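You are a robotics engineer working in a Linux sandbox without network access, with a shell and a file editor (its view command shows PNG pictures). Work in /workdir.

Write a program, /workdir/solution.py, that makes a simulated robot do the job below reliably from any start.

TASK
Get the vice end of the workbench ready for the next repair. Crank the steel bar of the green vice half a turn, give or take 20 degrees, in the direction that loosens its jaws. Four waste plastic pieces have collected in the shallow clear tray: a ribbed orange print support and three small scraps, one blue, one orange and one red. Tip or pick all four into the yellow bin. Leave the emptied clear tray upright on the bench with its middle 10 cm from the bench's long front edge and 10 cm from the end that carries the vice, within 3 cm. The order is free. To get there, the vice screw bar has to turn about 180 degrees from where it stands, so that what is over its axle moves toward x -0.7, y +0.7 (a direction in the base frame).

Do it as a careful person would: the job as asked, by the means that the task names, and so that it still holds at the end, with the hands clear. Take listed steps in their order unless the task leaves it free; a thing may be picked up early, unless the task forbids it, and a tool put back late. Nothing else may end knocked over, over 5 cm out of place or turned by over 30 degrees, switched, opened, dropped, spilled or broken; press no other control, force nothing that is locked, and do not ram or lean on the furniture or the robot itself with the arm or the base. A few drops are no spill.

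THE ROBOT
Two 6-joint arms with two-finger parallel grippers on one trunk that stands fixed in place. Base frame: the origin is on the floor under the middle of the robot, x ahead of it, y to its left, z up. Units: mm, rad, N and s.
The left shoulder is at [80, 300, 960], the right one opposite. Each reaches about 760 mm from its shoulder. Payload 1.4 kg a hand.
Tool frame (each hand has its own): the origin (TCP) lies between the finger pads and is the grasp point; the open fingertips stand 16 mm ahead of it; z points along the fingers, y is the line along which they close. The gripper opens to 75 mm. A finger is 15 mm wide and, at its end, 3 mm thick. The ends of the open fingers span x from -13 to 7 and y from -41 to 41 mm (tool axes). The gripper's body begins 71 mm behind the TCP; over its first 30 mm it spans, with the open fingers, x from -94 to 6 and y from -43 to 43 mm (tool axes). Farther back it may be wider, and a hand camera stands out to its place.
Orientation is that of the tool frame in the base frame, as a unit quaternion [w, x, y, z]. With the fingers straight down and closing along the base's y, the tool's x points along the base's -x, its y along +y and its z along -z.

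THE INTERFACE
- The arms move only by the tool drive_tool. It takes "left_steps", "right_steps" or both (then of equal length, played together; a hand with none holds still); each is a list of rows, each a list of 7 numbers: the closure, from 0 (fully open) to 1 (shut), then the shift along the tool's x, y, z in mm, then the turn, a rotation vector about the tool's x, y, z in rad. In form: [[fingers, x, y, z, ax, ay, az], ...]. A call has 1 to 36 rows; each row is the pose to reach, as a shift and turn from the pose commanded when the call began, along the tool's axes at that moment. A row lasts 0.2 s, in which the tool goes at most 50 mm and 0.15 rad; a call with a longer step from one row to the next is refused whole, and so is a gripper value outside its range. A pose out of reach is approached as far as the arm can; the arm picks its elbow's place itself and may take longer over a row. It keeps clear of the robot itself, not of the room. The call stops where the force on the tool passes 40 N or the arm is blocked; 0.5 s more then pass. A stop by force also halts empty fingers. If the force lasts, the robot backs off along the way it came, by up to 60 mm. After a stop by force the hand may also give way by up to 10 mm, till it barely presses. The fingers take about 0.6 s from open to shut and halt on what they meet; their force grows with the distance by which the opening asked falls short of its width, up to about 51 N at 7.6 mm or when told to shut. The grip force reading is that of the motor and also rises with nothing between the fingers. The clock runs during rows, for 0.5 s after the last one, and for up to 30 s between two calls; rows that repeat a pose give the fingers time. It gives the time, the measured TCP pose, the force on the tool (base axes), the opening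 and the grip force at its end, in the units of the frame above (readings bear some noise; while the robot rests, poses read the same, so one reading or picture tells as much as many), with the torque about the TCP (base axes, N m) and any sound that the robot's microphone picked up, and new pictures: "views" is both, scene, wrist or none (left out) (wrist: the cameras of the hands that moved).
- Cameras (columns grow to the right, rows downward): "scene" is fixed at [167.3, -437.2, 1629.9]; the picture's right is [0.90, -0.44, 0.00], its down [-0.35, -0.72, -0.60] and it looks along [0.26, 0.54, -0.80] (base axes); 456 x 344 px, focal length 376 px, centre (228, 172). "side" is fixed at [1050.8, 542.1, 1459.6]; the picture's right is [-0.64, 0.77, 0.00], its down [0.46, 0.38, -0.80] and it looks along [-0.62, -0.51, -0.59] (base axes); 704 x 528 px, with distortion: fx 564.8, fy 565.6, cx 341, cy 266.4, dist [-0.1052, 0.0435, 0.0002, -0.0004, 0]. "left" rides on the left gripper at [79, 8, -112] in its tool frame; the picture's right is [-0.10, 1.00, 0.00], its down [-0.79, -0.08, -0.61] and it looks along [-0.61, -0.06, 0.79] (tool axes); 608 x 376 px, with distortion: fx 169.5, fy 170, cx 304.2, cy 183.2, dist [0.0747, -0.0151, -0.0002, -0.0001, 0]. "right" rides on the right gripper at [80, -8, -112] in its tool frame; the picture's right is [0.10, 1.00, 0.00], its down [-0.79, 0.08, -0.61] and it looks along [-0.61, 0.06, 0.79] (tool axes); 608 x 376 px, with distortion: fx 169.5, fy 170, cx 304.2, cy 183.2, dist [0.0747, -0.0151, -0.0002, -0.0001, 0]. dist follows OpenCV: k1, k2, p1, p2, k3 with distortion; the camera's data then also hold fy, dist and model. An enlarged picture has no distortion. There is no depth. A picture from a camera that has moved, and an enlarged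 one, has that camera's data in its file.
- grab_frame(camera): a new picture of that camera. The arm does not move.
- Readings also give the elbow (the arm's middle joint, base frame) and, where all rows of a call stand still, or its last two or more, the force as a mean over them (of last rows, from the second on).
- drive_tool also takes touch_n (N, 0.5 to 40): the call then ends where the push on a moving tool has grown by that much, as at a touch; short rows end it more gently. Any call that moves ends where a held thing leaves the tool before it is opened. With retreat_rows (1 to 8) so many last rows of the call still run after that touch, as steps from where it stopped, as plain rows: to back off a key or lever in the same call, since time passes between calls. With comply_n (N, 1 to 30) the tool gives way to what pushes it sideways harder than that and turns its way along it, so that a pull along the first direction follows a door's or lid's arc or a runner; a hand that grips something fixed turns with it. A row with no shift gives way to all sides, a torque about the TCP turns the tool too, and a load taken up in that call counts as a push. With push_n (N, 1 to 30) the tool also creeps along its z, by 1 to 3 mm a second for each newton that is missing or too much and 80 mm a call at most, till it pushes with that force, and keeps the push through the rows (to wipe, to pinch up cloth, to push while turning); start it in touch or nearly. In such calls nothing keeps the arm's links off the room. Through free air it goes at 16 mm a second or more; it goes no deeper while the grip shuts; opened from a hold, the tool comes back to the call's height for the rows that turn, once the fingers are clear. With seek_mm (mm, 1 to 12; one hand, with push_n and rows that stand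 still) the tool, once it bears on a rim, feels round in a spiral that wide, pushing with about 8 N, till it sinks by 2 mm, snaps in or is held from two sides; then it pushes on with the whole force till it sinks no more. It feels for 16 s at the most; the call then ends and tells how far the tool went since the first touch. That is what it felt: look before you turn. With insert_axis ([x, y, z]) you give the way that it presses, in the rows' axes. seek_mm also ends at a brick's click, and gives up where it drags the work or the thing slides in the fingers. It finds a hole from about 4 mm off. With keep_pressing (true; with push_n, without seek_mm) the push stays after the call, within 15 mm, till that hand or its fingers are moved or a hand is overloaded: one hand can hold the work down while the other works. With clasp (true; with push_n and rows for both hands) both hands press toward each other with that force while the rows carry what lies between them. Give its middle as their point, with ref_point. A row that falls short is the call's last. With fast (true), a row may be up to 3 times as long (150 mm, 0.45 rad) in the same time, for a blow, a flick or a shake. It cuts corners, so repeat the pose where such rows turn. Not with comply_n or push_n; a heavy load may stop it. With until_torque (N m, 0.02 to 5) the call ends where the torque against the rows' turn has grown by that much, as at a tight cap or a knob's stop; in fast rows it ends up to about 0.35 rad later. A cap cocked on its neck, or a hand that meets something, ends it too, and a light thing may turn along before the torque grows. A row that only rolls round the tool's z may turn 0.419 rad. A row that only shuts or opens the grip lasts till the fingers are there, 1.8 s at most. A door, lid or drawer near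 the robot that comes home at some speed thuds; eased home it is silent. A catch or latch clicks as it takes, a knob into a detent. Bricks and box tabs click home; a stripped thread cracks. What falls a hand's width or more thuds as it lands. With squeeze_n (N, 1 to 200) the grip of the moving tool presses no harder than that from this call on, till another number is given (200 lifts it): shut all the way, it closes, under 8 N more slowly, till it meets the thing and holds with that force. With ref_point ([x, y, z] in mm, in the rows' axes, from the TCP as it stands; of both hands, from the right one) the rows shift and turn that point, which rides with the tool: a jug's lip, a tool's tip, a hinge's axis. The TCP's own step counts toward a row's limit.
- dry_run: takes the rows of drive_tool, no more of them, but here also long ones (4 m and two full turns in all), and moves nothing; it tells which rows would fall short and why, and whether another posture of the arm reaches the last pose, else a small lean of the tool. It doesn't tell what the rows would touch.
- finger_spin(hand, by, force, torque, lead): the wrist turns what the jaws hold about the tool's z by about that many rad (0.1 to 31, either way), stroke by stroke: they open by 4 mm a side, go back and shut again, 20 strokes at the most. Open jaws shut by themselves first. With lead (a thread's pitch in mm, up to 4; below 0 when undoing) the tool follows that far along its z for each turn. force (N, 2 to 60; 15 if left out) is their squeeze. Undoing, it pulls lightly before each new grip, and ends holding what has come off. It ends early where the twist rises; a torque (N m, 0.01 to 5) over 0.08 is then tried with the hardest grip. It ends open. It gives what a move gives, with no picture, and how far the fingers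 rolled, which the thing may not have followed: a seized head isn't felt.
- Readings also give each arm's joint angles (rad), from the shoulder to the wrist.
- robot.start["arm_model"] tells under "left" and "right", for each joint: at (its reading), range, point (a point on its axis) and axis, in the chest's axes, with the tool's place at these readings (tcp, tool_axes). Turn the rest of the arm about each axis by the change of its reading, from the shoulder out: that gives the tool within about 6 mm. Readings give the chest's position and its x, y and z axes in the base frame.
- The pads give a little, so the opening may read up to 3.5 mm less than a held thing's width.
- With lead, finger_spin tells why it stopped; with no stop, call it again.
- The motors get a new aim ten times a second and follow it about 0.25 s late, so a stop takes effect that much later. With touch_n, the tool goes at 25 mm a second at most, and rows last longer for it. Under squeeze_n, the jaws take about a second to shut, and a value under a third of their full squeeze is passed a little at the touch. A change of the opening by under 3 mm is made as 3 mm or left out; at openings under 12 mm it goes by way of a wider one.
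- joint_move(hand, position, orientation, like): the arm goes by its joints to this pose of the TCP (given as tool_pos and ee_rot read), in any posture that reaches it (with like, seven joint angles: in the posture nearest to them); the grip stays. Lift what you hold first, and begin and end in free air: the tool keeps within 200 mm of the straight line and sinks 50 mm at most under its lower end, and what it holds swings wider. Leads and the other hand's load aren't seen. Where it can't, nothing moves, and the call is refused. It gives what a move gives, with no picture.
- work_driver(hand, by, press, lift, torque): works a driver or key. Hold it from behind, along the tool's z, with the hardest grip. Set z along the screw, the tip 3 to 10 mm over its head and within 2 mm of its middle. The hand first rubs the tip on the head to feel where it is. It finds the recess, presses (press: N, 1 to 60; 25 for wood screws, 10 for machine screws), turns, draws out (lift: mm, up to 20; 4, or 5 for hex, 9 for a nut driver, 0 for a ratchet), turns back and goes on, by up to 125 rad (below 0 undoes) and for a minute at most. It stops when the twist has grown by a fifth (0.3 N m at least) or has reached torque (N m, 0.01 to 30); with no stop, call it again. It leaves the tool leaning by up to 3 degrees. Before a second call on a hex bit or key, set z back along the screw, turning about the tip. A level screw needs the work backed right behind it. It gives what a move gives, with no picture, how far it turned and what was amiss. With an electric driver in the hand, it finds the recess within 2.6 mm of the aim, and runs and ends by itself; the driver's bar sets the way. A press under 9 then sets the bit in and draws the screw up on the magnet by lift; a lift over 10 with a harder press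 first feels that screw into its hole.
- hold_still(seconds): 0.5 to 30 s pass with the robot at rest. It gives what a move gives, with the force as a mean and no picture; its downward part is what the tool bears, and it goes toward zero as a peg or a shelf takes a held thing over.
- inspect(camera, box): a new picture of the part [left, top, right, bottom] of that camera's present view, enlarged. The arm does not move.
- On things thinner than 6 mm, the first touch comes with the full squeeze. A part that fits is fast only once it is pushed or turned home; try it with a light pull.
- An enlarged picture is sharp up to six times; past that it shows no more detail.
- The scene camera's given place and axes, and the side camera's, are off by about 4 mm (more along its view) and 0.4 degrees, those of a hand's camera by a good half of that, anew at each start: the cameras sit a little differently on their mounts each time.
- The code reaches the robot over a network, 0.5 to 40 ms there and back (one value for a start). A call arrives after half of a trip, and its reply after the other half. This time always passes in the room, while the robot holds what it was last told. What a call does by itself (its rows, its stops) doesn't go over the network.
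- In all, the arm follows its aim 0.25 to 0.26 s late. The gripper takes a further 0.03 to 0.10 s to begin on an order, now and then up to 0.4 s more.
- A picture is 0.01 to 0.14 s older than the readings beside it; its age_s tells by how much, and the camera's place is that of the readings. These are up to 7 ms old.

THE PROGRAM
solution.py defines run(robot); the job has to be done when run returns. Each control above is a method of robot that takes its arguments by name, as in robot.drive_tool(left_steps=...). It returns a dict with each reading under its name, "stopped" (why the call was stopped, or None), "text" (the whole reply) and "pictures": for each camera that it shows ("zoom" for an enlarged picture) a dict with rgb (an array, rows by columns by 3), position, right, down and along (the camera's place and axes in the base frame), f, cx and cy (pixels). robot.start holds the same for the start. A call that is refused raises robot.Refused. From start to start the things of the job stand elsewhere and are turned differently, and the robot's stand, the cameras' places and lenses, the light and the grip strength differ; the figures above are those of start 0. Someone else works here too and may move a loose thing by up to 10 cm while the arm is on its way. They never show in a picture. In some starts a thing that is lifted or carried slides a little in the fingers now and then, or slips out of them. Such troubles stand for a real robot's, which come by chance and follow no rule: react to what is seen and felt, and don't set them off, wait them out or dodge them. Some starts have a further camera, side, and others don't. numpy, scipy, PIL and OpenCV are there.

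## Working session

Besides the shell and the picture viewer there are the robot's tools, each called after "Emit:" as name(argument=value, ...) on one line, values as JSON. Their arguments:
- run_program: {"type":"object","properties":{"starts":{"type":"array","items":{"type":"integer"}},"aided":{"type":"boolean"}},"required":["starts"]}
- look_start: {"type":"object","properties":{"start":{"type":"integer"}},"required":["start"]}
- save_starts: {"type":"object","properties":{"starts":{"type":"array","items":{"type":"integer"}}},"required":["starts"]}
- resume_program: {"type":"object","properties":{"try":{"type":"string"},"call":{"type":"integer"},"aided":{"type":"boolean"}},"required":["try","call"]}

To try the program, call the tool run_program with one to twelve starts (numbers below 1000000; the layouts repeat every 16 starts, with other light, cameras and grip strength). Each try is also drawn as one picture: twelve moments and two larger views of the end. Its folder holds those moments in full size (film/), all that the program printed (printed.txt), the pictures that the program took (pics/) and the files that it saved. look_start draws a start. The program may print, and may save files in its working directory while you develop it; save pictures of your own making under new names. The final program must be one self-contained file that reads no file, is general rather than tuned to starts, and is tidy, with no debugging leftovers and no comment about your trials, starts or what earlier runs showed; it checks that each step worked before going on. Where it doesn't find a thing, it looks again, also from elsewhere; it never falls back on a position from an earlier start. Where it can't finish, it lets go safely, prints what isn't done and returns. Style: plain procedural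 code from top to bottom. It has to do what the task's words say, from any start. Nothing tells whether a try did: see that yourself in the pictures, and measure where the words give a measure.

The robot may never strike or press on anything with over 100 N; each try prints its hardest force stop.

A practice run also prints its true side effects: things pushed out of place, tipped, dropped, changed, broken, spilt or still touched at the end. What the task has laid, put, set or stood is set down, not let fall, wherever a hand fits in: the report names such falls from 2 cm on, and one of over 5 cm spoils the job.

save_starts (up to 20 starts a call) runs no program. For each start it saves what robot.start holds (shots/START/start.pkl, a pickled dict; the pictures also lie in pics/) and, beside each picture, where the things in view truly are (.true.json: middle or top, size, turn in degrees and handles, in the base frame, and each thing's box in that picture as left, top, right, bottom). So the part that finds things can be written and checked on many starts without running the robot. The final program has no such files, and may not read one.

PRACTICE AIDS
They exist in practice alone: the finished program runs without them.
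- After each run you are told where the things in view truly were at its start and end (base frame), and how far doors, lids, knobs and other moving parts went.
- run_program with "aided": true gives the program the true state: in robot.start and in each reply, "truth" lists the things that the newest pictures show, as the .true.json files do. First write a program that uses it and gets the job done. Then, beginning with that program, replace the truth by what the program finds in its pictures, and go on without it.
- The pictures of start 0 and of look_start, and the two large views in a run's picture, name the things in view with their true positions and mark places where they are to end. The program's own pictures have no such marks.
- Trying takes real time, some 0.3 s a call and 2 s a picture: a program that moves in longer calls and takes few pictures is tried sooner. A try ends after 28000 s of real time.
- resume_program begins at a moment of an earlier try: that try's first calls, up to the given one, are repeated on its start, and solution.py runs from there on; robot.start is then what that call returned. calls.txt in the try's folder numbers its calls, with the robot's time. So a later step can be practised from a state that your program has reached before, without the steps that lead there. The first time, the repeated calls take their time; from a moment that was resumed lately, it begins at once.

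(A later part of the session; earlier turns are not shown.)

```bash
cd /workdir && sed -n 305,618p dev/main.py
```

```text
    profiles = sample(view[name], pixels[:, None] + offsets[..., None] * normals[:, None])
    kernel = np.array([0.5, 0.7, 0.9, 1, 1, 1, 0, -1, -1, -1, -0.9, -0.7, -0.5]) / 5.1
    steps = np.nan_to_num(np.lib.stride_tricks.sliding_window_view(profiles, 13, axis=1) @ kernel, nan=-1.0)
    best = (steps * (1 - 0.3 * np.linspace(-1, 1, 25) ** 2)).argmax(1)
    rows = np.arange(len(best))
    in_sight = np.isfinite(profiles[:, 9:-9]).all(1)
    good = in_sight & (steps[rows, best] > 0.25) & (best > 0) & (best < 24)
    found = pixels + offsets[rows, best + 6, None] * normals
    if name != 'tray':
        fine = np.arange(-2.5, 2.6, 0.25)
        line = found[:, None] + fine[:, None] * normals[:, None]
        colours = np.stack([sample(channel, line) for channel in view['rgb'].transpose(2, 0, 1)], -1)
        change = np.nan_to_num(np.linalg.norm(colours[:, 4:] - colours[:, :-4], axis=2))
        found += fine[2:-2][change.argmax(1), None] * normals
    return points[good], found[good], (normals / np.maximum(scale, 1.0))[good], in_sight.sum()


def fit(views, poses, spreads, reaches, level_spread=0.0):
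    """Refine the cameras' errors and the poses of the things in spreads (how far each may move and turn) together.

    Returns the poses and, for each thing, the share of its outline in the first view that lies on an edge.
    """
    names = list(spreads)
    start = np.concatenate([poses[n] for n in names] + [view['error'] for view in views])
    scales = np.concatenate([[s, s, 0, t] for s, t in spreads.values()] + [view['spread'] for view in views])
    level = np.zeros(len(start))
    level[2:4 * len(names):4] = level_spread
    basis = np.vstack([np.diag(scales), level])
    basis = basis[basis.any(1)]

    def unpack(x):
        values = start + x @ basis
        return dict(zip(names, values[:4 * len(names)].reshape(-1, 4))), values[4 * len(names):].reshape(-1, 6)

    def misfits(x):
        placed, errors = unpack(x)
        return [((project(views[i], to_base(placed[name], points), errors[i]) - found) * normals).sum(1)
                for i, name, (points, found, normals, _) in matches]

    x = np.zeros(len(basis))
    for reach in reaches:
        matches = [(i, name, match_outline(view, name, poses, reach)) for i, view in enumerate(views) for name in names]
        for _ in range(4):
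            misfit = np.concatenate(misfits(x))
            slopes = np.array([100 * (np.concatenate(misfits(x + 0.01 * e)) - misfit) for e in np.eye(len(x))])
            weighted = slopes * 0.1 / (1 + (misfit / max(1.0, reach / 4)) ** 2)
            x -= np.linalg.solve(weighted @ slopes.T + np.eye(len(x)), weighted @ misfit + x)
        placed, errors = unpack(x)
        poses = {**poses, **placed}
        for view, error in zip(views, errors):
            view['error'] = error
    return poses, {name: (abs(misfit) < 2.0).sum() / max(match[3], 40)
                   for (i, name, match), misfit in zip(matches, misfits(x)) if i == 0}


def find_anew(view, name, level):
    """The score and pose of the bin or the vice, wherever it is in the picture."""
    yaws = np.radians(range(0, 360, 10))
    found = [search(view, name, on_level(view, blob.mean(0), level + 60) - 60 * UP, grid(80, 8), yaws, 7)
             for blob in blobs(view, name, 300)[:2]]
    return max(found, key=lambda result: result[0], default=(-1.0, None))


def find_bench(view, vice):
    """The vice stands on the bench's end: slide a corner along that end till the front edge fits too."""
    along = np.array([[x, y, 0] for x in range(-24, 25, 8) for y in range(150, 700, 8)]) @ spin(UP * vice[3]).T
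    return search(view, 'bench', vice[:3], along, vice[3] + np.radians([-6, -3, 0, 3, 6]), 7)[1]


def find_tray(view, poses, centre, span):
    shifts = grid(span, 6)
    spots = to_local(poses['bench'], centre + shifts)
    shifts = shifts[(spots[:, 0] > 20) & (spots[:, 1] < -20)]
    return search(view, 'tray', centre, shifts, np.radians(range(0, 180, 6)), 6)


def find_pieces(view, poses):
    """The small, vividly orange, red or blue things on the bench or in the tray, with their footprints."""
    pieces = []
    bright = view['rgb'].max(2)
    for shade in ('warm', 'blue'):
        for blob in blobs(view, shade, 25):
            hull = cv2.convexHull(blob)[:, 0]
            middle = on_level(view, hull.mean(0), poses['bench'][2] + 10)
            in_tray = (abs(to_local(poses['tray'], middle)[:2]) < (75, 55)).all()
            floor = poses['bench'][2] + TRAY_FLOOR * in_tray
            shadows = [cv2.convexHull(on_level(view, hull, floor + height)[:, :2].astype(np.float32)) for height in (0, 12)]
            area, footprint = cv2.intersectConvexConvex(*shadows)
            if area < 70:
                continue
            centre, size, angle = cv2.minAreaRect(footprint)
            pose = np.array([*centre, floor, np.radians(angle)])
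            inside = (cv2.fillConvexPoly(np.zeros(bright.shape, np.uint8), hull, 1) > 0) & (view[shade] > 0.5)
            core = inside & (view['vivid'] >= np.percentile(view['vivid'][inside], 70))
            red, green, blue = np.median(view['rgb'][core], axis=0)
            colour = 'blue' if shade == 'blue' else 'orange' if green - blue > 0.2 * (red - green) else 'red'
            around = sample(bright, hull + 0.8 * (hull - hull.mean(0)))
            glow = np.median(view['vivid'][inside]) * np.percentile(bright[inside], 80) / np.median(np.nan_to_num(around, nan=255))
            whole = np.isfinite(sample(view[shade], hull + 3 * unit(hull - hull.mean(0)))).all()
            u, v, _ = to_local(poses['bench'], pose[:3]) * [1, -1, 0]
            in_bin = (abs(to_local(poses['bin'], pose[:3])[:2]) < (70, 112)).all()
            small = max(size) < 66 if in_tray else min(size) < 26 and max(size) < 50 and glow > 0.39
            if whole and small and min(size) > 6 and -5 < u < 600 and -5 < v < 500 and not in_bin:
                pieces.append({'colour': colour, 'pose': pose, 'size': np.array(size), 'in_tray': in_tray, 'glow': glow})
    return pieces


# ---------------------------------------------------------------- moving the arms

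def read_pose(job, hand):
    w, x, y, z = job['reply'][hand + '_ee_rot']
    return np.array(job['reply'][hand + '_tool_pos'], float), Rotation.from_quat([x, y, z, w]).as_matrix()


def hand_pose(job, hand):
    """Where the hand truly is, by the error that its camera showed last."""
    position, axes = read_pose(job, hand)
    return position + job['error'][hand][:3], spin(job['error'][hand][3:]) @ axes


def opening_of(job, hand):
    return job['reply'][hand + '_opening']


def reachable(job, hand, position, axes):
    """Whether the arm has a posture for this true pose with every joint a little inside its range."""
    start, error = job['robot'].start, job['error'][hand]
    model, chest = start['arm_model'][hand], np.array(start['chest axes'], float)
    position = chest @ (position - error[:3] - start['chest position'])
    axes = chest @ spin(-error[3:]) @ axes
    used = np.linalg.norm(model['axis'], axis=1) > 0.5
    hinges, points = unit(np.array(model['axis'])[used]), np.array(model['point'])[used]
    limits = (np.array(model['range']) - np.array(model['at'])[:, None])[used]
    angles = np.zeros(used.sum())
    for _ in range(30):
        turn, shift, lines = np.eye(3), np.zeros(3), []
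        for hinge, point, angle in zip(hinges, points, angles):
            lines.append((turn @ hinge, turn @ point + shift))
            turn = turn @ spin(hinge * angle)
            shift = lines[-1][1] - turn @ point
        tcp = turn @ model['tcp'] + shift
        miss = np.append((position - tcp) / 200, turn_between(turn @ np.transpose(model['tool_axes']), axes))
        if np.linalg.norm(miss) < 0.002:
            return (angles > limits[:, 0] + 0.05).all() and (angles < limits[:, 1] - 0.05).all()
        directions, origins = np.transpose(lines, (1, 0, 2))
        slopes = np.hstack([np.cross(directions, tcp - origins) / 200, directions])
        step = np.linalg.solve(slopes @ slopes.T + 1e-3 * np.eye(len(angles)), slopes @ miss)
        angles += step * min(1.0, 0.4 / abs(step).max())
    return False


def heading_to(job, hand, position):
    """The direction from the shoulder to a place, in degrees."""
    start = job['robot'].start
    x, y, _ = position - start['chest position'] - np.array(start['arm_model'][hand]['point'][0]) @ start['chest axes']
    return np.degrees(np.arctan2(y, x))


def leaned(job, hand, position, axes):
    """The given tool axes, leaned away from the shoulder by as much as the wrist needs at that place."""
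    hinge = spin(UP * np.radians(heading_to(job, hand, position))) @ [0, -1, 0]
    for angle in np.radians(range(0, 64, 4)):
        if reachable(job, hand, position, spin(hinge * angle) @ axes):
            return spin(hinge * angle) @ axes
    raise Trouble(f'the {hand} arm cannot reach {np.round(position)}')


def play(job, hand, poses, **options):
    """One call through the given true poses, a row each. Returns why it stopped early, or None."""
    position, axes = hand_pose(job, hand)
    read_axes = read_pose(job, hand)[1]
    rows = [[job['closure'][hand], *(read_axes.T @ (p - position)), *(axes.T @ turn_between(axes, a))] for p, a in poses]
    job['reply'] = job['robot'].drive_tool(**{hand + '_steps': np.array(rows + rows[-1:]).tolist()}, **options)
    return job['reply']['stopped']


def move(job, hand, position, axes, pace=32.0, within=12.0, **options):
    """Go straight to a true pose, and once or twice more if the soft arm rests farther off than within."""
    for _ in range(3):
        here, now = hand_pose(job, hand)
        turn = turn_between(now, axes)
        count = int(np.clip(np.ceil(max(np.linalg.norm(position - here) / pace, np.linalg.norm(turn) / 0.11)), 1, 34))
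        poses = [(here + (position - here) * share, spin(turn * share) @ now) for share in np.arange(1, count + 1) / count]
        stopped = play(job, hand, poses, **options)
        if stopped or np.linalg.norm(hand_pose(job, hand)[0] - position) < within:
            return stopped
    return None


def creep(job, hand, position, axes):
    """Go slowly to a pose, stopping at a touch. Joint friction can feel like one, so only a second stop counts."""
    for attempt in range(4):
        before = hand_pose(job, hand)[0]
        stopped = move(job, hand, position, axes, pace=4.0, within=np.inf, touch_n=12)
        if not stopped or (attempt and np.linalg.norm(hand_pose(job, hand)[0] - before) < 4):
            break
    return stopped


def shift_hand(job, hand, shift, **options):
    position, axes = hand_pose(job, hand)
    return move(job, hand, position + shift, axes, **options)


def set_fingers(job, hand, opening, squeeze=15):
    job['closure'][hand] = float(np.clip(1 - opening / FULL_OPENING, 0, 1))
    play(job, hand, [hand_pose(job, hand)], squeeze_n=squeeze)
    return opening_of(job, hand)


def travel(job, hand, position, axes, within=12.0):
    """Go to a pose by way of the height that clears everything on the bench."""
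    height = job['poses']['bench'][2] + CARRY_HEIGHT
    for place, turn in (hand_pose(job, hand), (position, axes)):
        if place[2] < height - 10:
            above = np.append(place[:2], height)
            stopped = move(job, hand, above, leaned(job, hand, above, turn))
            if stopped:
                return stopped
    return move(job, hand, position, axes, within=within)


def clearance(job, points, names):
    """The least distance of points (the last but one axis) from the named things."""
    return np.min([distance_to(SOLIDS[name], to_local(job['poses'][name], points)).min(-1) for name in names], axis=0)


# ---------------------------------------------------------------- looking

def wrist_view(job, hand):
    picture = job['robot'].inspect(camera=hand, box=WRIST_BOX)['pictures']['zoom']
    view = make_view(picture, (*read_pose(job, hand), opening_of(job, hand)))
    view['error'] = job['error'][hand]
    return view


def fixed_view(job, name):
    return make_view(job['robot'].grab_frame(camera=name)['pictures'][name])


def recheck(view, poses, name, span):
    """Somebody may have moved a loose thing: take a new pose for it if that fits the picture clearly better."""
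    pose = poses[name]
    yaws = pose[3] + np.radians([-4, 0, 4])
    old = search(view, name, pose[:3], grid(8, 4), yaws, 6)
    if old[0] > 0.85:
        return old
    if name == 'tray':
        new = find_tray(view, poses, pose[:3], span)
    else:
        new = search(view, name, pose[:3], grid(span, 8), pose[3] + np.radians(range(0, 360, 10)), 6)
    return new if new[0] > max(old[0] + 0.12, 0.6) else (old[0], pose)


def look(job, hand, loose=(), doubt=1.0):
    """A wrist picture, with the hand's error and the poses of the named loose things brought up to date.

    doubt tells how much the error may have changed since the last look: 1 after a move across the bench.
    """
    view, poses = wrist_view(job, hand), job['poses']
    view['spread'] = doubt * np.repeat([4.0, 0.025], 3)
    if doubt >= 1:
        align_view(view, poses, 0.05 * doubt)
    spreads = {'bench': (0, 0), 'vice': (0, 0), 'bin': (3, 0.02)}
    poses, _ = fit([view], poses, spreads, (14, 8) if doubt >= 1 else (6,))
    view['scores'] = {}
    for name in loose:
        view['scores'][name], poses[name] = recheck(view, poses, name, 126)
        if view['scores'][name] > 0.5:
            spreads[name] = (8, 0.08)
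    view['spread'] = 0.5 * view['spread']
    job['poses'], view['shares'] = fit([view], poses, spreads, (8, 4, 3))
    job['error'][hand] = view['error']
    return view


def survey(job):
    """Find bench, vice, bin and tray, from further lookouts if the first does not show them well."""
    scene = make_view(job['robot'].start['pictures']['scene'])
    for position, yaw, pitch in LOOKOUTS:
        guesses = {name: find_anew(scene, name, BENCH_HEIGHT) for name in ('vice', 'bin')}
        move(job, 'left', np.array(position, float), aim(yaw, pitch))
        view, scene = wrist_view(job, 'left'), fixed_view(job, 'scene')
        align_view(view, {name: pose for name, (score, pose) in guesses.items() if score > 0.55}, 0.125)
        poses = {name: max(find_anew(view, name, BENCH_HEIGHT), guess, key=lambda found: found[0])[1] for name, guess in guesses.items()}
        if any(pose is None for pose in poses.values()):
            continue
        poses, _ = fit([view], poses, dict.fromkeys(poses, (15, 0.15)), (16, 10, 6), 10)
        poses['bin'] = search(view, 'bin', poses['bin'][:3], np.zeros((1, 3)), poses['bin'][3] + np.array([0, np.pi]), 3)[1]
        poses['bench'] = find_bench(view, poses['vice'])
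        poses, shares = fit([view, scene], poses, dict.fromkeys(poses, (20, 0.15)), (24, 14, 8, 4, 3), 10)
        if min(shares.values()) < 0.55:
            continue
        score, poses['tray'] = find_tray(view, poses, to_base(poses['bench'], [170, -220, 0]), 170)
        if score > 0.65:
            job['poses'], job['error']['left'] = poses, view['error']
            job['pieces'] = find_pieces(view, poses)
            return
    raise Trouble('the bench, vice, bin and tray were not all found')


def look_over(job, spot, turn=0.0):
    """Look down on a place of the bench from the carrying height, and note the tray and the pieces in sight."""
    heading = heading_to(job, 'left', spot) + turn
    position = np.append(spot[:2], job['poses']['bench'][2] + CARRY_HEIGHT) - spin(UP * np.radians(heading)) @ [60, 0, 0]
    travel(job, 'left', position, leaned(job, 'left', position, aim(heading, 20)))
    view = look(job, 'left', ('bin', 'tray'))
    job['pieces'] = find_pieces(view, job['poses'])
    return view


# ---------------------------------------------------------------- the waste

def grips_at(job, point, closing, floor):
```

Emit:
run_program(starts=[33,34])

```text
start 33: the program ran to its end; ended at 259 s after 140 calls; force stops 0; side effects: none; picture: runs/008_start33/film.png
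truly, at the start (base frame, mm): vice screw bar middle [491.0, -159.0, 896.0], turned to -0.0 degrees (shut 0.0, open 200.0); failed print scrap middle [486.0, 76.0, 860.0], turned 135.0 degrees; parts bin middle [561.0, 343.0, 912.0], turned -75.0 degrees; failed print scrap middle [443.0, 118.0, 860.0], turned 135.0 degrees; snapped print support middle [414.0, 88.0, 862.0], turned 135.0 degrees; failed print scrap middle [455.0, 45.0, 860.0], turned 135.0 degrees; clear parts tray middle [449.0, 81.0, 862.0], turned 135.0 degrees; workbench top [948.0, 481.0, 850.0], turned 135.0 degrees; bench light switch middle [352.0, 270.0, 780.0], turned to 12.0 degrees (shut -12.0, open 12.0); vice jaw middle [544.0, -106.0, 920.0], slid to -0.0 (shut 0.0, open 80.0); failed print scrap middle [747.0, -276.0, 860.0], turned -150.0 degrees; scrap tray middle [771.0, -276.0, 870.0], turned 135.0 degrees; printed gear middle [672.0, 212.0, 854.0], turned 135.0 degrees; felt applicator middle [658.0, 120.0, 872.0], turned 145.0 degrees; spray bottle middle [785.0, -148.0, 985.0], turned -135.0 degrees; small bolt middle [752.0, 299.0, 854.0], turned -25.0 degrees
truly, at the end (base frame, mm): vice screw bar middle [489.0, -161.0, 896.0], turned to 178.8 degrees (shut 0.0, open 200.0); failed print scrap middle [458.0, 355.0, 860.0], turned -55.0 degrees; parts bin middle [561.0, 343.0, 912.0], turned -75.0 degrees; failed print scrap middle [498.0, 316.0, 860.0], turned 76.0 degrees; snapped print support middle [513.0, 333.0, 862.0], turned 161.0 degrees; failed print scrap middle [514.0, 358.0, 860.0], turned 145.0 degrees; clear parts tray middle [387.0, 185.0, 862.0], turned 134.0 degrees; workbench top [948.0, 481.0, 850.0], turned 135.0 degrees; vice jaw middle [542.0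, -108.0, 920.0], slid to 3.0 (shut 0.0, open 80.0); felt applicator middle [658.0, 120.0, 872.0], turned 145.0 degrees; bench light switch middle [352.0, 270.0, 780.0], turned to 12.0 degrees (shut -12.0, open 12.0); printed gear middle [672.0, 212.0, 854.0], turned 135.0 degrees; failed print scrap middle [747.0, -276.0, 860.0], turned -150.0 degrees; spray bottle middle [785.0, -148.0, 985.0], turned -135.0 degrees; scrap tray middle [771.0, -276.0, 870.0], turned 135.0 degrees; bed glue tin middle [739.0, 60.0, 860.0], turned 135.0 degrees
truly, parts that move: vice screw bar turns from 0 (shut) to 200 (open) degrees: -0 at the start, -0 to 178.8 on the way, 178.8 at the end; bench light switch turns from -12 (shut) to 12 (open) degrees: 12 at the start, 12 to 12 on the way, 12 at the end; vice jaw slides from 0 (shut) to 80 (open) mm: -0 at the start, -0 to 3 on the way, 3 at the end; spray bottle trigger turns from 0 (shut) to 20 (open) degrees: -0 at the start, -0 to -0 on the way, -0 at the end

start 34: the program ran to its end; ended at 409 s after 251 calls; force stops 0; side effects: none; picture: runs/008_start34/film.png
truly, at the start (base frame, mm): vice screw bar middle [527.0, -265.0, 896.0], turned to -0.0 degrees (shut 0.0, open 200.0); failed print scrap middle [521.0, -30.0, 860.0], turned 135.0 degrees; parts bin middle [629.0, 272.0, 912.0], turned 34.0 degrees; failed print scrap middle [479.0, 12.0, 860.0], turned 135.0 degrees; snapped print support middle [449.0, -18.0, 862.0], turned 135.0 degrees; failed print scrap middle [490.0, -62.0, 860.0], turned 135.0 degrees; clear parts tray middle [484.0, -25.0, 862.0], turned 135.0 degrees; bench light switch middle [388.0, 164.0, 780.0], turned to 12.0 degrees (shut -12.0, open 12.0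); vice jaw middle [580.0, -212.0, 920.0], slid to -0.0 (shut 0.0, open 80.0); printed gear middle [707.0, 106.0, 854.0], turned 135.0 degrees; failed print scrap middle [782.0, -382.0, 860.0], turned -150.0 degrees; small bolt middle [788.0, 193.0, 854.0], turned -25.0 degrees; felt applicator middle [693.0, 14.0, 872.0], turned 145.0 degrees; scrap tray middle [806.0, -382.0, 870.0], turned 135.0 degrees; spray bottle middle [820.0, -255.0, 985.0], turned -135.0 degrees
truly, at the end (base frame, mm): vice screw bar middle [525.0, -267.0, 896.0], turned to 182.8 degrees (shut 0.0, open 200.0); failed print scrap middle [451.0, 1.0, 860.0], turned 35.0 degrees; parts bin middle [629.0, 272.0, 912.0], turned 34.0 degrees; failed print scrap middle [658.0, 276.0, 862.0], turned 3.0 degrees; snapped print support middle [632.0, 325.0, 862.0], turned 67.0 degrees; failed print scrap middle [632.0, 255.0, 860.0], turned -145.0 degrees; clear parts tray middle [497.0, -19.0, 862.0], turned 135.0 degrees; vice jaw middle [577.0, -215.0, 920.0], slid to 3.0 (shut 0.0, open 80.0); felt applicator middle [693.0, 14.0, 872.0], turned 145.0 degrees; bench light switch middle [388.0, 164.0, 780.0], turned to 12.0 degrees (shut -12.0, open 12.0); printed gear middle [707.0, 106.0, 854.0], turned 135.0 degrees; bed glue tin middle [774.0, -46.0, 860.0], turned 135.0 degrees; failed print scrap middle [782.0, -382.0, 860.0], turned -150.0 degrees; spray bottle middle [820.0, -255.0, 985.0], turned -135.0 degrees; scrap tray middle [806.0, -382.0, 870.0], turned 135.0 degrees; spray bottle trigger middle [846.0, -229.0, 1075.0], turned to -0.0 degrees (shut 0.0, open 20.0)
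truly, parts that move: vice screw bar turns from 0 (shut) to 200 (open) degrees: -0 at the start, -0 to 182.8 on the way, 182.8 at the end; bench light switch turns from -12 (shut) to 12 (open) degrees: 12 at the start, 12 to 12 on the way, 12 at the end; vice jaw slides from 0 (shut) to 80 (open) mm: -0 at the start, -0 to 3 on the way, 3 at the end; spray bottle trigger turns from 0 (shut) to 20 (open) degrees: -0 at the start, -0 to -0 on the way, -0 at the end; bath dial turns from 0 (shut) to 120 (open) degrees: 0 at the start, 0 to 0 on the way, 0 at the end
Not done: the hand did not get into the bin
Not done: the tray is not at its place
```

```bash
cd /workdir && cut -c1-210 runs/008_start33/notes.txt | head -150
```

```text
    1.4 l 3 [280. 310. 980.] err [-0.7 -0.5 -3. ] 0.3 F [-1.7, -1.4, -1.5] op 30.0   
    4.1 l 6 [ 260.  190. 1110.] err [-0.1  1.5  2.2] 0.6 F [-1.1, 1.5, -3.9] op 30.0   
  pieces o[413.  94.][18. 36.] r[456.  49.][19. 22.] o[444. 122.][15. 18.] o[685. 120.][15. 26.]OUT0.50 b[489.  80.][11. 17.]
SURVEY 3 [ 1.4 -1.2  4.4 -0.2 -4.7  1.3] ('vice', array([ 541.4, -109.2,  852. ,   45. ])) ('bin', array([562.1, 346.7, 852. , 285.3])) ('bench', array([242.8, 187.4, 852. ,  45.1])) ('tray', array([446.7,  86.
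    8.1 l 6 [ 394.  116. 1030.] err [-2.4  1.   2. ] 0.6 F [-5.2, 0.5, -2.8] op 30.0   
LOOK 3 left [ 2.4 -3.   3.6  0.7 -4.2  1.1] {'bin': 0.73, 'tray': 0.99} {'bench': 1.0, 'vice': 0.89, 'bin': 0.86, 'tray': 0.98} bin [562.5 346.5 852.  284.8] tray [451.   83.7 852.  135.3] 0.9s
  pieces o[415.  93.][18. 37.] o[445. 122.][15. 19.] r[457.  49.][20. 21.] o[686. 124.][23. 34.]OUT0.54 b[489.  80.][13. 18.]
plan_pick [452.5  52.7 872.8] pitch 20 y [0.6 0.8 0. ] (np.float64(39.80325126647949),) 0.1s
   10.4 l 3 [ 452.   53. 1030.] err [2.2 1.2 1.1] 0.7 F [6.7, -3.3, 4.4] op 40.0   
   11.9 l 4 [452.  53. 918.] err [ 2.9 -0.9  6.8] 0.6 F [-0.6, 1.2, 1.5] op 40.0   
LOOK 4 left [ 2.7 -3.   3.3  0.8 -4.2  1.2] {'tray': 1.0} {'bench': 0.68, 'vice': 0.28, 'bin': 0.0, 'tray': 0.94} bin [562.5 346.5 852.  284.8] tray [445.8  83.5 852.  135.7] 0.1s
  pieces o[414.  92.][18. 38.] o[444. 121.][15. 19.] r[456.  48.][18. 20.] b[488.  79.][13. 18.]
plan_pick [451.5  52.2 872.8] pitch 20 y [0.7 0.7 0. ] (np.float64(38.3314094543457),) 0.1s
   13.6 l 4 [452.  52. 913.] err [-1.7  0.6 -5.1] 0.4 F [0.5, -0.4, 0.5] op 40.0   
   14.7 l 2 [452.  52. 913.] err [-1.4  0.  -2. ] 0.4 F [-4.3, 3.1, -0.4] op 40.0   
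   17.9 l 12 [452.  52. 864.] err [ 1.9 -1.3  7.5] 0.5 F [0.9, -0.7, 3.0] op 40.0 {'touch_n': 12}  
   18.8 l 1 [453.  51. 876.] err [ 0.1  0.  -4.4] 0.0 F [-1.5, 0.5, 1.9] op 40.0   
lower_to_touch -> -1.370048793126216 0.0s
   21.7 l 1 [453.  51. 871.] err [-0.3 -0.4  0.1] 0.4 F [-1.8, 1.0, 0.7] op 17.5 {'squeeze_n': 15}  
   23.2 l 4 [453.  51. 917.] err [ -3.    1.9 -15.5] 2.0 F [0.7, -0.4, -3.2] op 17.5   
   24.3 l 2 [453.  51. 917.] err [0.1 0.1 0.8] 0.0 F [0.9, 0.4, -1.8] op 17.5   
pick -> True 0.3s
   25.9 l 4 [ 453.   51. 1030.] err [ 0.3  0.8 12.9] 1.5 F [-3.2, 1.8, -1.5] op 17.5   
   26.8 l 1 [ 453.   51. 1030.] err [ 0.4 -0.1 -0.8] 0.3 F [2.8, -1.1, 1.9] op 17.5   
   29.3 l 9 [ 413.  333. 1055.] err [ 1.7 -2.3 -4.2] 0.8 F [3.3, 0.5, 1.4] op 17.5   
LOOK 5 left [-0.1  2.1  2.8  2.4 -3.5  1.3] {'bin': 1.0} {'bench': 0.89, 'vice': 0.75, 'bin': 0.89} bin [561.1 345.5 852.  285.3] tray [445.8  83.5 852.  135.7] 0.1s
plan_release [503.2 329.7 942. ] pitch 20 y [0.2 1.  0.1] () 4.9s
   35.7 l 3 [ 503.  330. 1030.] err [-2.6  2.9  9.6] 1.5 F [-4.8, 0.5, -0.9] op 17.5   
   36.6 l 1 [ 503.  330. 1030.] err [-0.8  0.7 -3. ] 0.8 F [2.8, 1.5, 2.1] op 17.5   
   37.8 l 22 [503. 330. 942.] err [-0.4  0.2 72.5] 1.4 F [2.3, 1.4, 1.9] op 17.5 {'touch_n': 12} stopped in row 3 (left hand): the force on the tool changed by as much as was asked; the c 
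   42.3 l 19 [503. 330. 942.] err [ 0.6 -0.5 -2.9] 0.6 F [5.6, 0.9, 1.5] op 17.5 {'touch_n': 12}  
   43.4 l 1 [504. 329. 939.] err [ 0.  -0.2 -0.5] 0.2 F [5.7, 0.1, 1.0] op 31.4 {'squeeze_n': 15}  
   45.2 l 5 [ 503.  330. 1030.] err [-3.4 -1.2  6.5] 0.9 F [-6.3, -0.4, -4.1] op 31.4   
put_in_bin -> True 5.1s
   47.5 l 8 [ 394.  113. 1030.] err [ 2.7  0.8 -4.6] 0.6 F [3.3, -0.2, 1.1] op 31.4   
LOOK 6 left [ 1.7 -2.2  2.3  0.8 -4.6  1.5] {'bin': 0.63, 'tray': 1.0} {'bench': 1.0, 'vice': 0.89, 'bin': 0.83, 'tray': 0.98} bin [561.6 346.5 852.  285.1] tray [450.   82.9 852.  135.2] 0.9s
  pieces o[414.  93.][18. 37.] o[444. 122.][15. 19.] b[488.  79.][13. 18.]
plan_pick [409.5  97.4 872.8] pitch 20 y [0.7 0.7 0. ] (np.float64(38.295230865478516),) 0.1s
   49.8 l 3 [ 410.   97. 1030.] err [-0.9  2.   2.9] 0.7 F [-4.3, 3.3, -3.2] op 38.5   
   51.3 l 4 [410.  97. 918.] err [ 3.5 -2.1  2. ] 0.7 F [2.0, -0.1, 2.0] op 38.5   
LOOK 7 left [ 1.5 -2.3  2.2  0.6 -4.5  1.7] {'tray': 1.0} {'bench': 0.65, 'vice': 0.6, 'bin': 0.0, 'tray': 0.63} bin [561.6 346.5 852.  285.1] tray [444.2  84.2 852.  136.4] 0.1s
  pieces o[412.  93.][18. 36.] o[443. 121.][15. 19.]
plan_pick [407.6  97.6 872.8] pitch 20 y [0.7 0.7 0. ] (np.float64(37.94870185852051),) 0.1s
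   52.8 l 3 [408.  98. 913.] err [-1.4  0.2 -2.3] 0.7 F [0.8, -1.0, 0.2] op 38.5   
   55.9 l 12 [408.  98. 864.] err [ 0.4 -1.2  6.4] 0.6 F [1.5, -0.4, 3.9] op 38.4 {'touch_n': 12}  
   56.9 l 1 [408.  96. 874.] err [-0.1 -0.1 -3.3] 0.0 F [-0.4, 1.1, 1.2] op 38.4   
lower_to_touch -> -2.524401249952348 0.0s
   59.2 l 1 [408.  96. 870.] err [ 0.  -0.1  0.1] 0.2 F [-2.8, 1.2, 0.0] op 17.8 {'squeeze_n': 15}  
   60.7 l 4 [408.  96. 915.] err [ -2.3   1.4 -10.5] 1.2 F [0.4, 0.5, -1.6] op 17.8   
pick -> True 0.3s
   62.2 l 4 [ 406.   98. 1030.] err [-1.6  1.7 10.7] 1.5 F [-4.2, 1.9, -1.7] op 17.8   
   64.7 l 9 [ 412.  333. 1055.] err [ 1.5 -3.8 -4.1] 1.3 F [-2.3, -0.5, -2.0] op 17.8   
LOOK 8 left [-0.6  2.1  2.1  2.4 -3.7  1.3] {'bin': 1.0} {'bench': 0.9, 'vice': 0.76, 'bin': 0.9} bin [560.9 345.7 852.  285.3] tray [444.2  84.2 852.  136.4] 0.1s
plan_release [511.2 356.9 942. ] pitch 20 y [0.8 0.6 0.3] () 5.0s
   72.5 l 10 [ 511.  357. 1030.] err [-1.6  2.9  5.5] 1.0 F [-5.4, -0.4, -3.9] op 17.8   
   73.5 l 1 [ 511.  357. 1030.] err [-0.2  1.6  1.7] 0.3 F [-3.1, 0.2, -0.3] op 17.8   
   75.0 l 23 [511. 357. 942.] err [ 1.4  2.  67.2] 1.0 F [-2.1, -0.2, -1.9] op 17.8 {'touch_n': 12} stopped in row 5 (left hand): the force on the tool changed by as much as was asked; the c 
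   76.0 l 17 [511. 357. 942.] err [ 1.2  1.4 64.1] 1.0 F [-2.3, 1.0, -2.1] op 17.8 {'touch_n': 12} stopped in row 3 (left hand): the force on the tool changed by as much as was asked; the c 
   77.2 l 2 [ 511.  357. 1030.] err [ 0.2 -1.  -0.5] 0.5 F [-2.5, 0.5, -2.1] op 17.8   
   79.9 l 10 [ 412.  332. 1055.] err [ 2.3 -2.3  1. ] 0.5 F [5.1, 0.6, 1.7] op 17.8   
LOOK 9 left [ 0.7  3.4  2.4  2.2 -3.4  1.2] {'bin': 1.0} {'bench': 0.9, 'vice': 0.74, 'bin': 0.92} bin [561.3 346.3 852.  285.3] tray [444.2  84.2 852.  136.4] 0.1s
plan_release [503.4 330.5 942. ] pitch 20 y [0.2 1.  0.1] () 4.8s
   86.3 l 3 [ 503.  331. 1030.] err [-2.9  1.8  4.9] 0.9 F [-10.1, -0.9, -6.1] op 17.8   
   87.2 l 1 [ 503.  331. 1030.] err [-1.4  1.1  1.7] 0.3 F [-4.7, 0.4, -1.7] op 17.8   
   88.6 l 23 [503. 331. 942.] err [ 0.5  0.9 71.9] 0.7 F [5.3, 0.1, 4.1] op 17.8 {'touch_n': 12} stopped in row 4 (left hand): the force on the tool changed by as much as was asked; the c 
   92.9 l 18 [503. 331. 942.] err [1.3 0.5 0. ] 0.4 F [3.6, 0.8, 1.4] op 17.8 {'touch_n': 12}  
   94.0 l 1 [505. 331. 942.] err [-1.5 -0.3 -2.4] 0.2 F [3.4, 0.8, 0.8] op 31.8 {'squeeze_n': 15}  
   95.7 l 5 [ 503.  331. 1030.] err [-1.2 -0.4  7.1] 1.1 F [-6.6, -0.3, -3.0] op 31.8   
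put_in_bin -> True 10.1s
   98.1 l 8 [ 392.  114. 1030.] err [ 1.2 -1.4 -4.9] 1.1 F [7.9, -3.4, 4.0] op 31.8   
LOOK 10 left [ 2.5 -1.5  2.3  0.7 -4.4  1.5] {'bin': 0.63, 'tray': 1.0} {'bench': 1.0, 'vice': 0.9, 'bin': 0.86, 'tray': 0.97} bin [561.7 346.7 852.  284.9] tray [450.8  83.1 852.  135.3] 0.9s
  pieces o[444. 122.][15. 19.] o[689. 123.][22. 40.]OUT0.48 b[489.  79.][13. 17.]
plan_pick [484.2  83.4 872.8] pitch 20 y [0.7 0.7 0. ] (np.float64(33.170217514038086),) 0.1s
  100.5 l 3 [ 484.   83. 1030.] err [-3.5 -0.5  5.7] 0.7 F [-7.0, 2.6, -3.0] op 31.8   
  102.0 l 4 [484.  83. 918.] err [ 1.6 -0.4  3.5] 0.6 F [2.0, -1.4, 3.1] op 31.8   
LOOK 11 left [ 0.6 -3.   3.7  0.3 -3.9  1.4] {'tray': 0.97} {'bench': 0.68, 'vice': 0.65, 'bin': 0.0, 'tray': 0.76} bin [561.7 346.7 852.  284.9] tray [448.3  81.6 852.  135.2] 0.1s
  pieces o[444. 122.][16. 19.] b[487.  79.][14. 18.]
plan_pick [482.1  83.8 872.8] pitch 20 y [0.7 0.7 0. ] (np.float64(33.782344818115234),) 0.1s
  103.5 l 3 [482.  84. 913.] err [ 0.5 -0.1 -1.5] 0.4 F [0.9, -0.6, 1.8] op 34.8   
  106.7 l 12 [482.  84. 864.] err [ 1.7 -0.3  7.9] 0.4 F [4.7, -2.8, 4.7] op 34.8 {'touch_n': 12}  
  107.6 l 1 [484.  83. 877.] err [ 0.1  0.1 -4.8] 0.0 F [1.0, -0.8, 2.7] op 34.8   
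lower_to_touch -> -1.0175757762176545 0.0s
  109.9 l 1 [484.  84. 872.] err [-0.1 -1.3 -0.1] 0.4 F [-2.0, 0.3, 1.5] op 13.6 {'squeeze_n': 15}  
  111.4 l 4 [484.  82. 917.] err [ -3.3   2.  -13.6] 1.9 F [-1.9, 0.8, -1.4] op 13.6   
  112.5 l 2 [484.  82. 917.] err [-0.6  1.2 -3.1] 0.6 F [1.7, -0.2, -1.5] op 13.6   
pick -> True 0.3s
  114.2 l 4 [ 483.   83. 1030.] err [0.  1.1 8.2] 1.1 F [3.4, -1.4, 1.0] op 13.6   
  116.7 l 9 [ 412.  333. 1055.] err [ 2.  -0.8 -3.1] 0.7 F [3.6, -1.2, 1.1] op 13.6   
LOOK 12 left [-0.   1.8  2.9  2.4 -3.5  1.4] {'bin': 1.0} {'bench': 0.89, 'vice': 0.76, 'bin': 0.91} bin [560.8 345.3 852.  285.3] tray [448.3  81.6 852.  135.2] 0.1s
plan_release [503.  329.4 942. ] pitch 20 y [0.2 1.  0.1] () 5.0s
  123.1 l 3 [ 503.  329. 1030.] err [-2.9  3.3 10.2] 1.9 F [0.0, 0.0, 2.7] op 13.6   
  124.0 l 1 [ 503.  329. 1030.] err [-0.4  1.  -2.4] 0.5 F [1.9, -0.1, 2.0] op 13.6   
  125.7 l 22 [503. 329. 942.] err [ 0.5 -0.2 61.2] 1.7 F [0.3, 0.6, 0.0] op 13.6 {'touch_n': 12} stopped in row 5 (left hand): the force on the tool changed by as much as was asked; the c 
  126.7 l 16 [503. 329. 942.] err [ 0.8 -0.8 58.6] 1.5 F [4.0, 0.5, 2.4] op 13.6 {'touch_n': 12} stopped in row 2 (left hand): the force on the tool changed by as much as was asked; the c 
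  127.8 l 2 [ 503.  329. 1030.] err [ 0.  -1.3 -2.1] 0.4 F [3.0, 0.8, 2.5] op 13.6   
  129.1 l 3 [ 411.  332. 1055.] err [ 0.  -0.8  0.8] 0.4 F [-2.5, -1.7, -3.2] op 13.6   
LOOK 13 left [ 0.3  3.2  2.6  2.3 -3.5  1.2] {'bin': 1.0} {'bench': 0.9, 'vice': 0.75, 'bin': 0.93} bin [561.2 346.1 852.  285.2] tray [448.3  81.6 852.  135.2] 0.1s
plan_release [503.3 330.4 942. ] pitch 20 y [0.2 1.  0.1] () 4.8s
  135.3 l 3 [ 503.  330. 1030.] err [-0.1  1.   6.2] 1.5 F [-3.4, 0.7, -1.2] op 13.6   
  136.3 l 1 [ 503.  330. 1030.] err [-0.5  0.6  0.5] 0.3 F [-2.5, -0.1, 0.5] op 13.6   
  137.5 l 23 [503. 330. 942.] err [-1.   0.6 76.9] 1.1 F [8.2, 1.8, 4.2] op 13.6 {'touch_n': 12} stopped in row 3 (left hand): the force on the tool changed by as much as was asked; the c 
  142.2 l 20 [503. 330. 942.] err [ 1.2  1.1 -4.7] 0.8 F [6.2, 0.5, 1.6] op 13.6 {'touch_n': 12}  
  143.3 l 1 [504. 331. 937.] err [0.  0.  0.3] 0.3 F [6.2, 0.2, 1.5] op 27.6 {'squeeze_n': 15}  
  145.0 l 5 [ 503.  330. 1030.] err [-2.3 -0.3  6.9] 0.8 F [-0.5, 0.3, -0.3] op 27.6   
put_in_bin -> True 10.1s
  147.4 l 8 [ 396.  111. 1030.] err [ 2.3 -0.2 -5.1] 0.6 F [4.7, -1.5, 1.5] op 27.6   
LOOK 14 left [ 2.2 -1.5  3.   0.6 -4.3  1.3] {'bin': 0.59, 'tray': 0.99} {'bench': 0.98, 'vice': 0.84, 'bin': 0.88, 'tray': 0.97} bin [562.1 346.8 852.  284.9] tray [454.9  86.2 852.  135.1] 0.9s
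  pieces o[447. 124.][16. 19.] o[688. 120.][23. 38.]OUT0.48
plan_pick [443.  128.5 872.8] pitch 20 y [0.7 0.7 0. ] (np.float64(35.50470542907715),) 0.1s
  149.7 l 3 [ 443.  128. 1030.] err [-1.8 -0.9  4.6] 0.9 F [-5.8, 1.6, -4.4] op 35.6   
  151.2 l 4 [443. 128. 918.] err [ 1.2 -0.7  1.3] 0.1 F [2.9, -0.8, 1.7] op 35.6   
LOOK 15 left [ 0.8 -1.8  3.   0.6 -3.7  1.2] {'tray': 0.96} {'bench': 0.93, 'vice': 0.33, 'bin': 0.47, 'tray': 0.64} bin [562.1 346.4 852.  285. ] tray [453.6  85.5 852.  137.7] 0.1s
  pieces o[447. 124.][16. 19.] o[693. 119.][25. 40.]OUT0.53
plan_pick [442.2 119.9 872.8] pitch 20 y [-0.7  0.7  0. ] (np.float64(38.874794006347656),) 0.1s
  155.1 l 15 [442. 120. 913.] err [-1.6  1.5 -0.5] 0.7 F [-4.3, 2.8, -1.2] op 38.6   
  158.4 l 13 [442. 120. 864.] err [ 1.6 -1.   7.1] 0.5 F [1.5, 0.4, 3.1] op 38.6 {'touch_n': 12}  
  159.3 l 1 [444. 119. 875.] err [ 0.  0. -4.] 0.0 F [-0.3, 0.7, 1.2] op 38.6   
lower_to_touch -> -1.796340393806986 0.0s
  161.6 l 1 [444. 119. 871.] err [-1.   1.7  0.3] 0.5 F [1.1, 0.7, 2.1] op 19.4 {'squeeze_n': 15}  
  163.2 l 4 [443. 121. 916.] err [ -2.    1.  -13.7] 1.3 F [0.0, 0.1, -1.9] op 19.4   
  164.3 l 2 [443. 121. 916.] err [0.3 0.4 1. ] 0.3 F [-0.2, 0.6, -2.0] op 19.4   
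pick -> True 0.3s
  165.8 l 4 [ 443.  121. 1030.] err [-0.1  0.2  0.7] 0.4 F [-0.2, 0.6, -2.7] op 19.4   
  167.9 l 7 [ 413.  333. 1055.] err [ 0.4 -1.4  1.5] 0.8 F [0.4, -0.8, 0.2] op 19.4   
LOOK 16 left [-0.5  2.4  2.9  2.4 -3.6  1.5] {'bin': 0.99} {'bench': 0.9, 'vice': 0.72, 'bin': 0.9} bin [561.  345.7 852.  285.3] tray [453.6  85.5 852.  137.7] 0.1s
plan_release [511.3 356.9 942. ] pitch 20 y [0.8 0.6 0.3] () 4.9s
  175.8 l 10 [ 511.  357. 1030.] err [-2.2  0.8  5.9] 0.6 F [-6.1, 0.2, -2.1] op 19.4   
  176.7 l 1 [ 511.  357. 1030.] err [-0.4  0.2  2.6] 0.4 F [-0.5, 0.4, 2.0] op 19.4   
  178.3 l 23 [511. 357. 942.] err [ 0.5  0.2 64.4] 1.0 F [-5.7, 0.3, -3.5] op 19.4 {'touch_n': 12} stopped in row 5 (left hand): the force on the tool changed by as much as was asked; the c 
  179.3 l 17 [511. 357. 942.] err [ 0.8 -0.2 62.8] 0.9 F [-2.9, 0.5, -0.8] op 19.4 {'touch_n': 12} stopped in row 3 (left hand): the force on the tool changed by as much as was asked; the c 
  180.5 l 2 [ 511.  357. 1030.] err [ 0.3 -0.1  0.2] 0.8 F [-3.5, 1.3, -1.5] op 19.4   
  183.2 l 10 [ 412.  332. 1055.] err [ 2.  -1.7 -0.4] 0.8 F [4.1, 0.2, 1.5] op 19.4   
LOOK 17 left [ 0.5  3.7  2.4  2.3 -3.5  1.2] {'bin': 1.0} {'bench': 0.9, 'vice': 0.77, 'bin': 0.93} bin [561.4 346.4 852.  285.3] tray [453.6  85.5 852.  137.7] 0.1s
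plan_release [503.5 330.6 942. ] pitch 20 y [0.2 1.  0.1] () 4.9s
  189.6 l 3 [ 503.  331. 1030.] err [-2.8  1.7  7.7] 1.6 F [-2.0, -0.2, -0.5] op 19.4   
  190.5 l 1 [ 503.  331. 1030.] err [-1.1  0.5 -2.6] 0.4 F [-2.0, 0.9, -0.8] op 19.4   
  191.9 l 22 [503. 331. 942.] err [ 1.3  0.3 64.2] 1.3 F [4.1, 0.4, 1.1] op 19.4 {'touch_n': 12} stopped in row 4 (left hand): the force on the tool changed by as much as was asked; the c 
  196.1 l 17 [503. 331. 942.] err [0.  0.6 1.2] 0.6 F [5.7, 0.8, 1.7] op 19.4 {'touch_n': 12}  
  197.2 l 1 [504. 331. 943.] err [0.  0.  0.4] 0.3 F [5.7, 1.5, 1.3] op 33.5 {'squeeze_n': 15}  
  198.9 l 5 [ 503.  331. 1030.] err [-3.1 -0.2  6.4] 1.1 F [-5.5, -0.6, -2.8] op 33.5   
put_in_bin -> True 10.2s
  201.2 l 8 [ 401.  114. 1030.] err [ 3.1  0.1 -4.2] 0.8 F [-1.7, 0.9, -0.5] op 33.5   
LOOK 18 left [ 1.7 -1.1  2.8  0.7 -4.5  1.4] {'bin': 0.63, 'tray': 1.0} {'bench': 0.98, 'vice': 0.85, 'bin': 0.88, 'tray': 0.95} bin [561.6 346.8 852.  285. ] tray [457.9  82.8 852.  134.9] 0.9s
  pieces o[686. 124.][22. 33.]OUT0.51
plan_tray_goal -> [384.3 187.7 852.    2.4] 0.2s
plan_tray_grip [416.   49.8 872.8] pitch 20 y [0.7 0.7 0. ] () 0.1s
  203.8 l 3 [ 416.   50. 1030.] err [-1.3  1.6  4.6] 0.9 F [-0.6, 1.4, 0.5] op 33.5   
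  205.3 l 4 [416.  50. 928.] err [ 1.1 -2.3 -1.5] 0.2 F [-0.5, 0.6, 0.4] op 33.5   
LOOK 19 left [ 1.9 -2.2  3.6  0.4 -4.4  1.7] {'tray': 1.0} {'bench': 0.87, 'vice': 0.75, 'bin': 0.0, 'tray': 0.96} bin [561.6 346.8 852.  285. ] tray [458.3  82.6 852.  135.5] 0.1s
  206.6 l 2 [417.  49. 923.] err [-1.3 -0.3 -0.2] 0.8 F [2.0, -0.9, 0.9] op 33.5   
```

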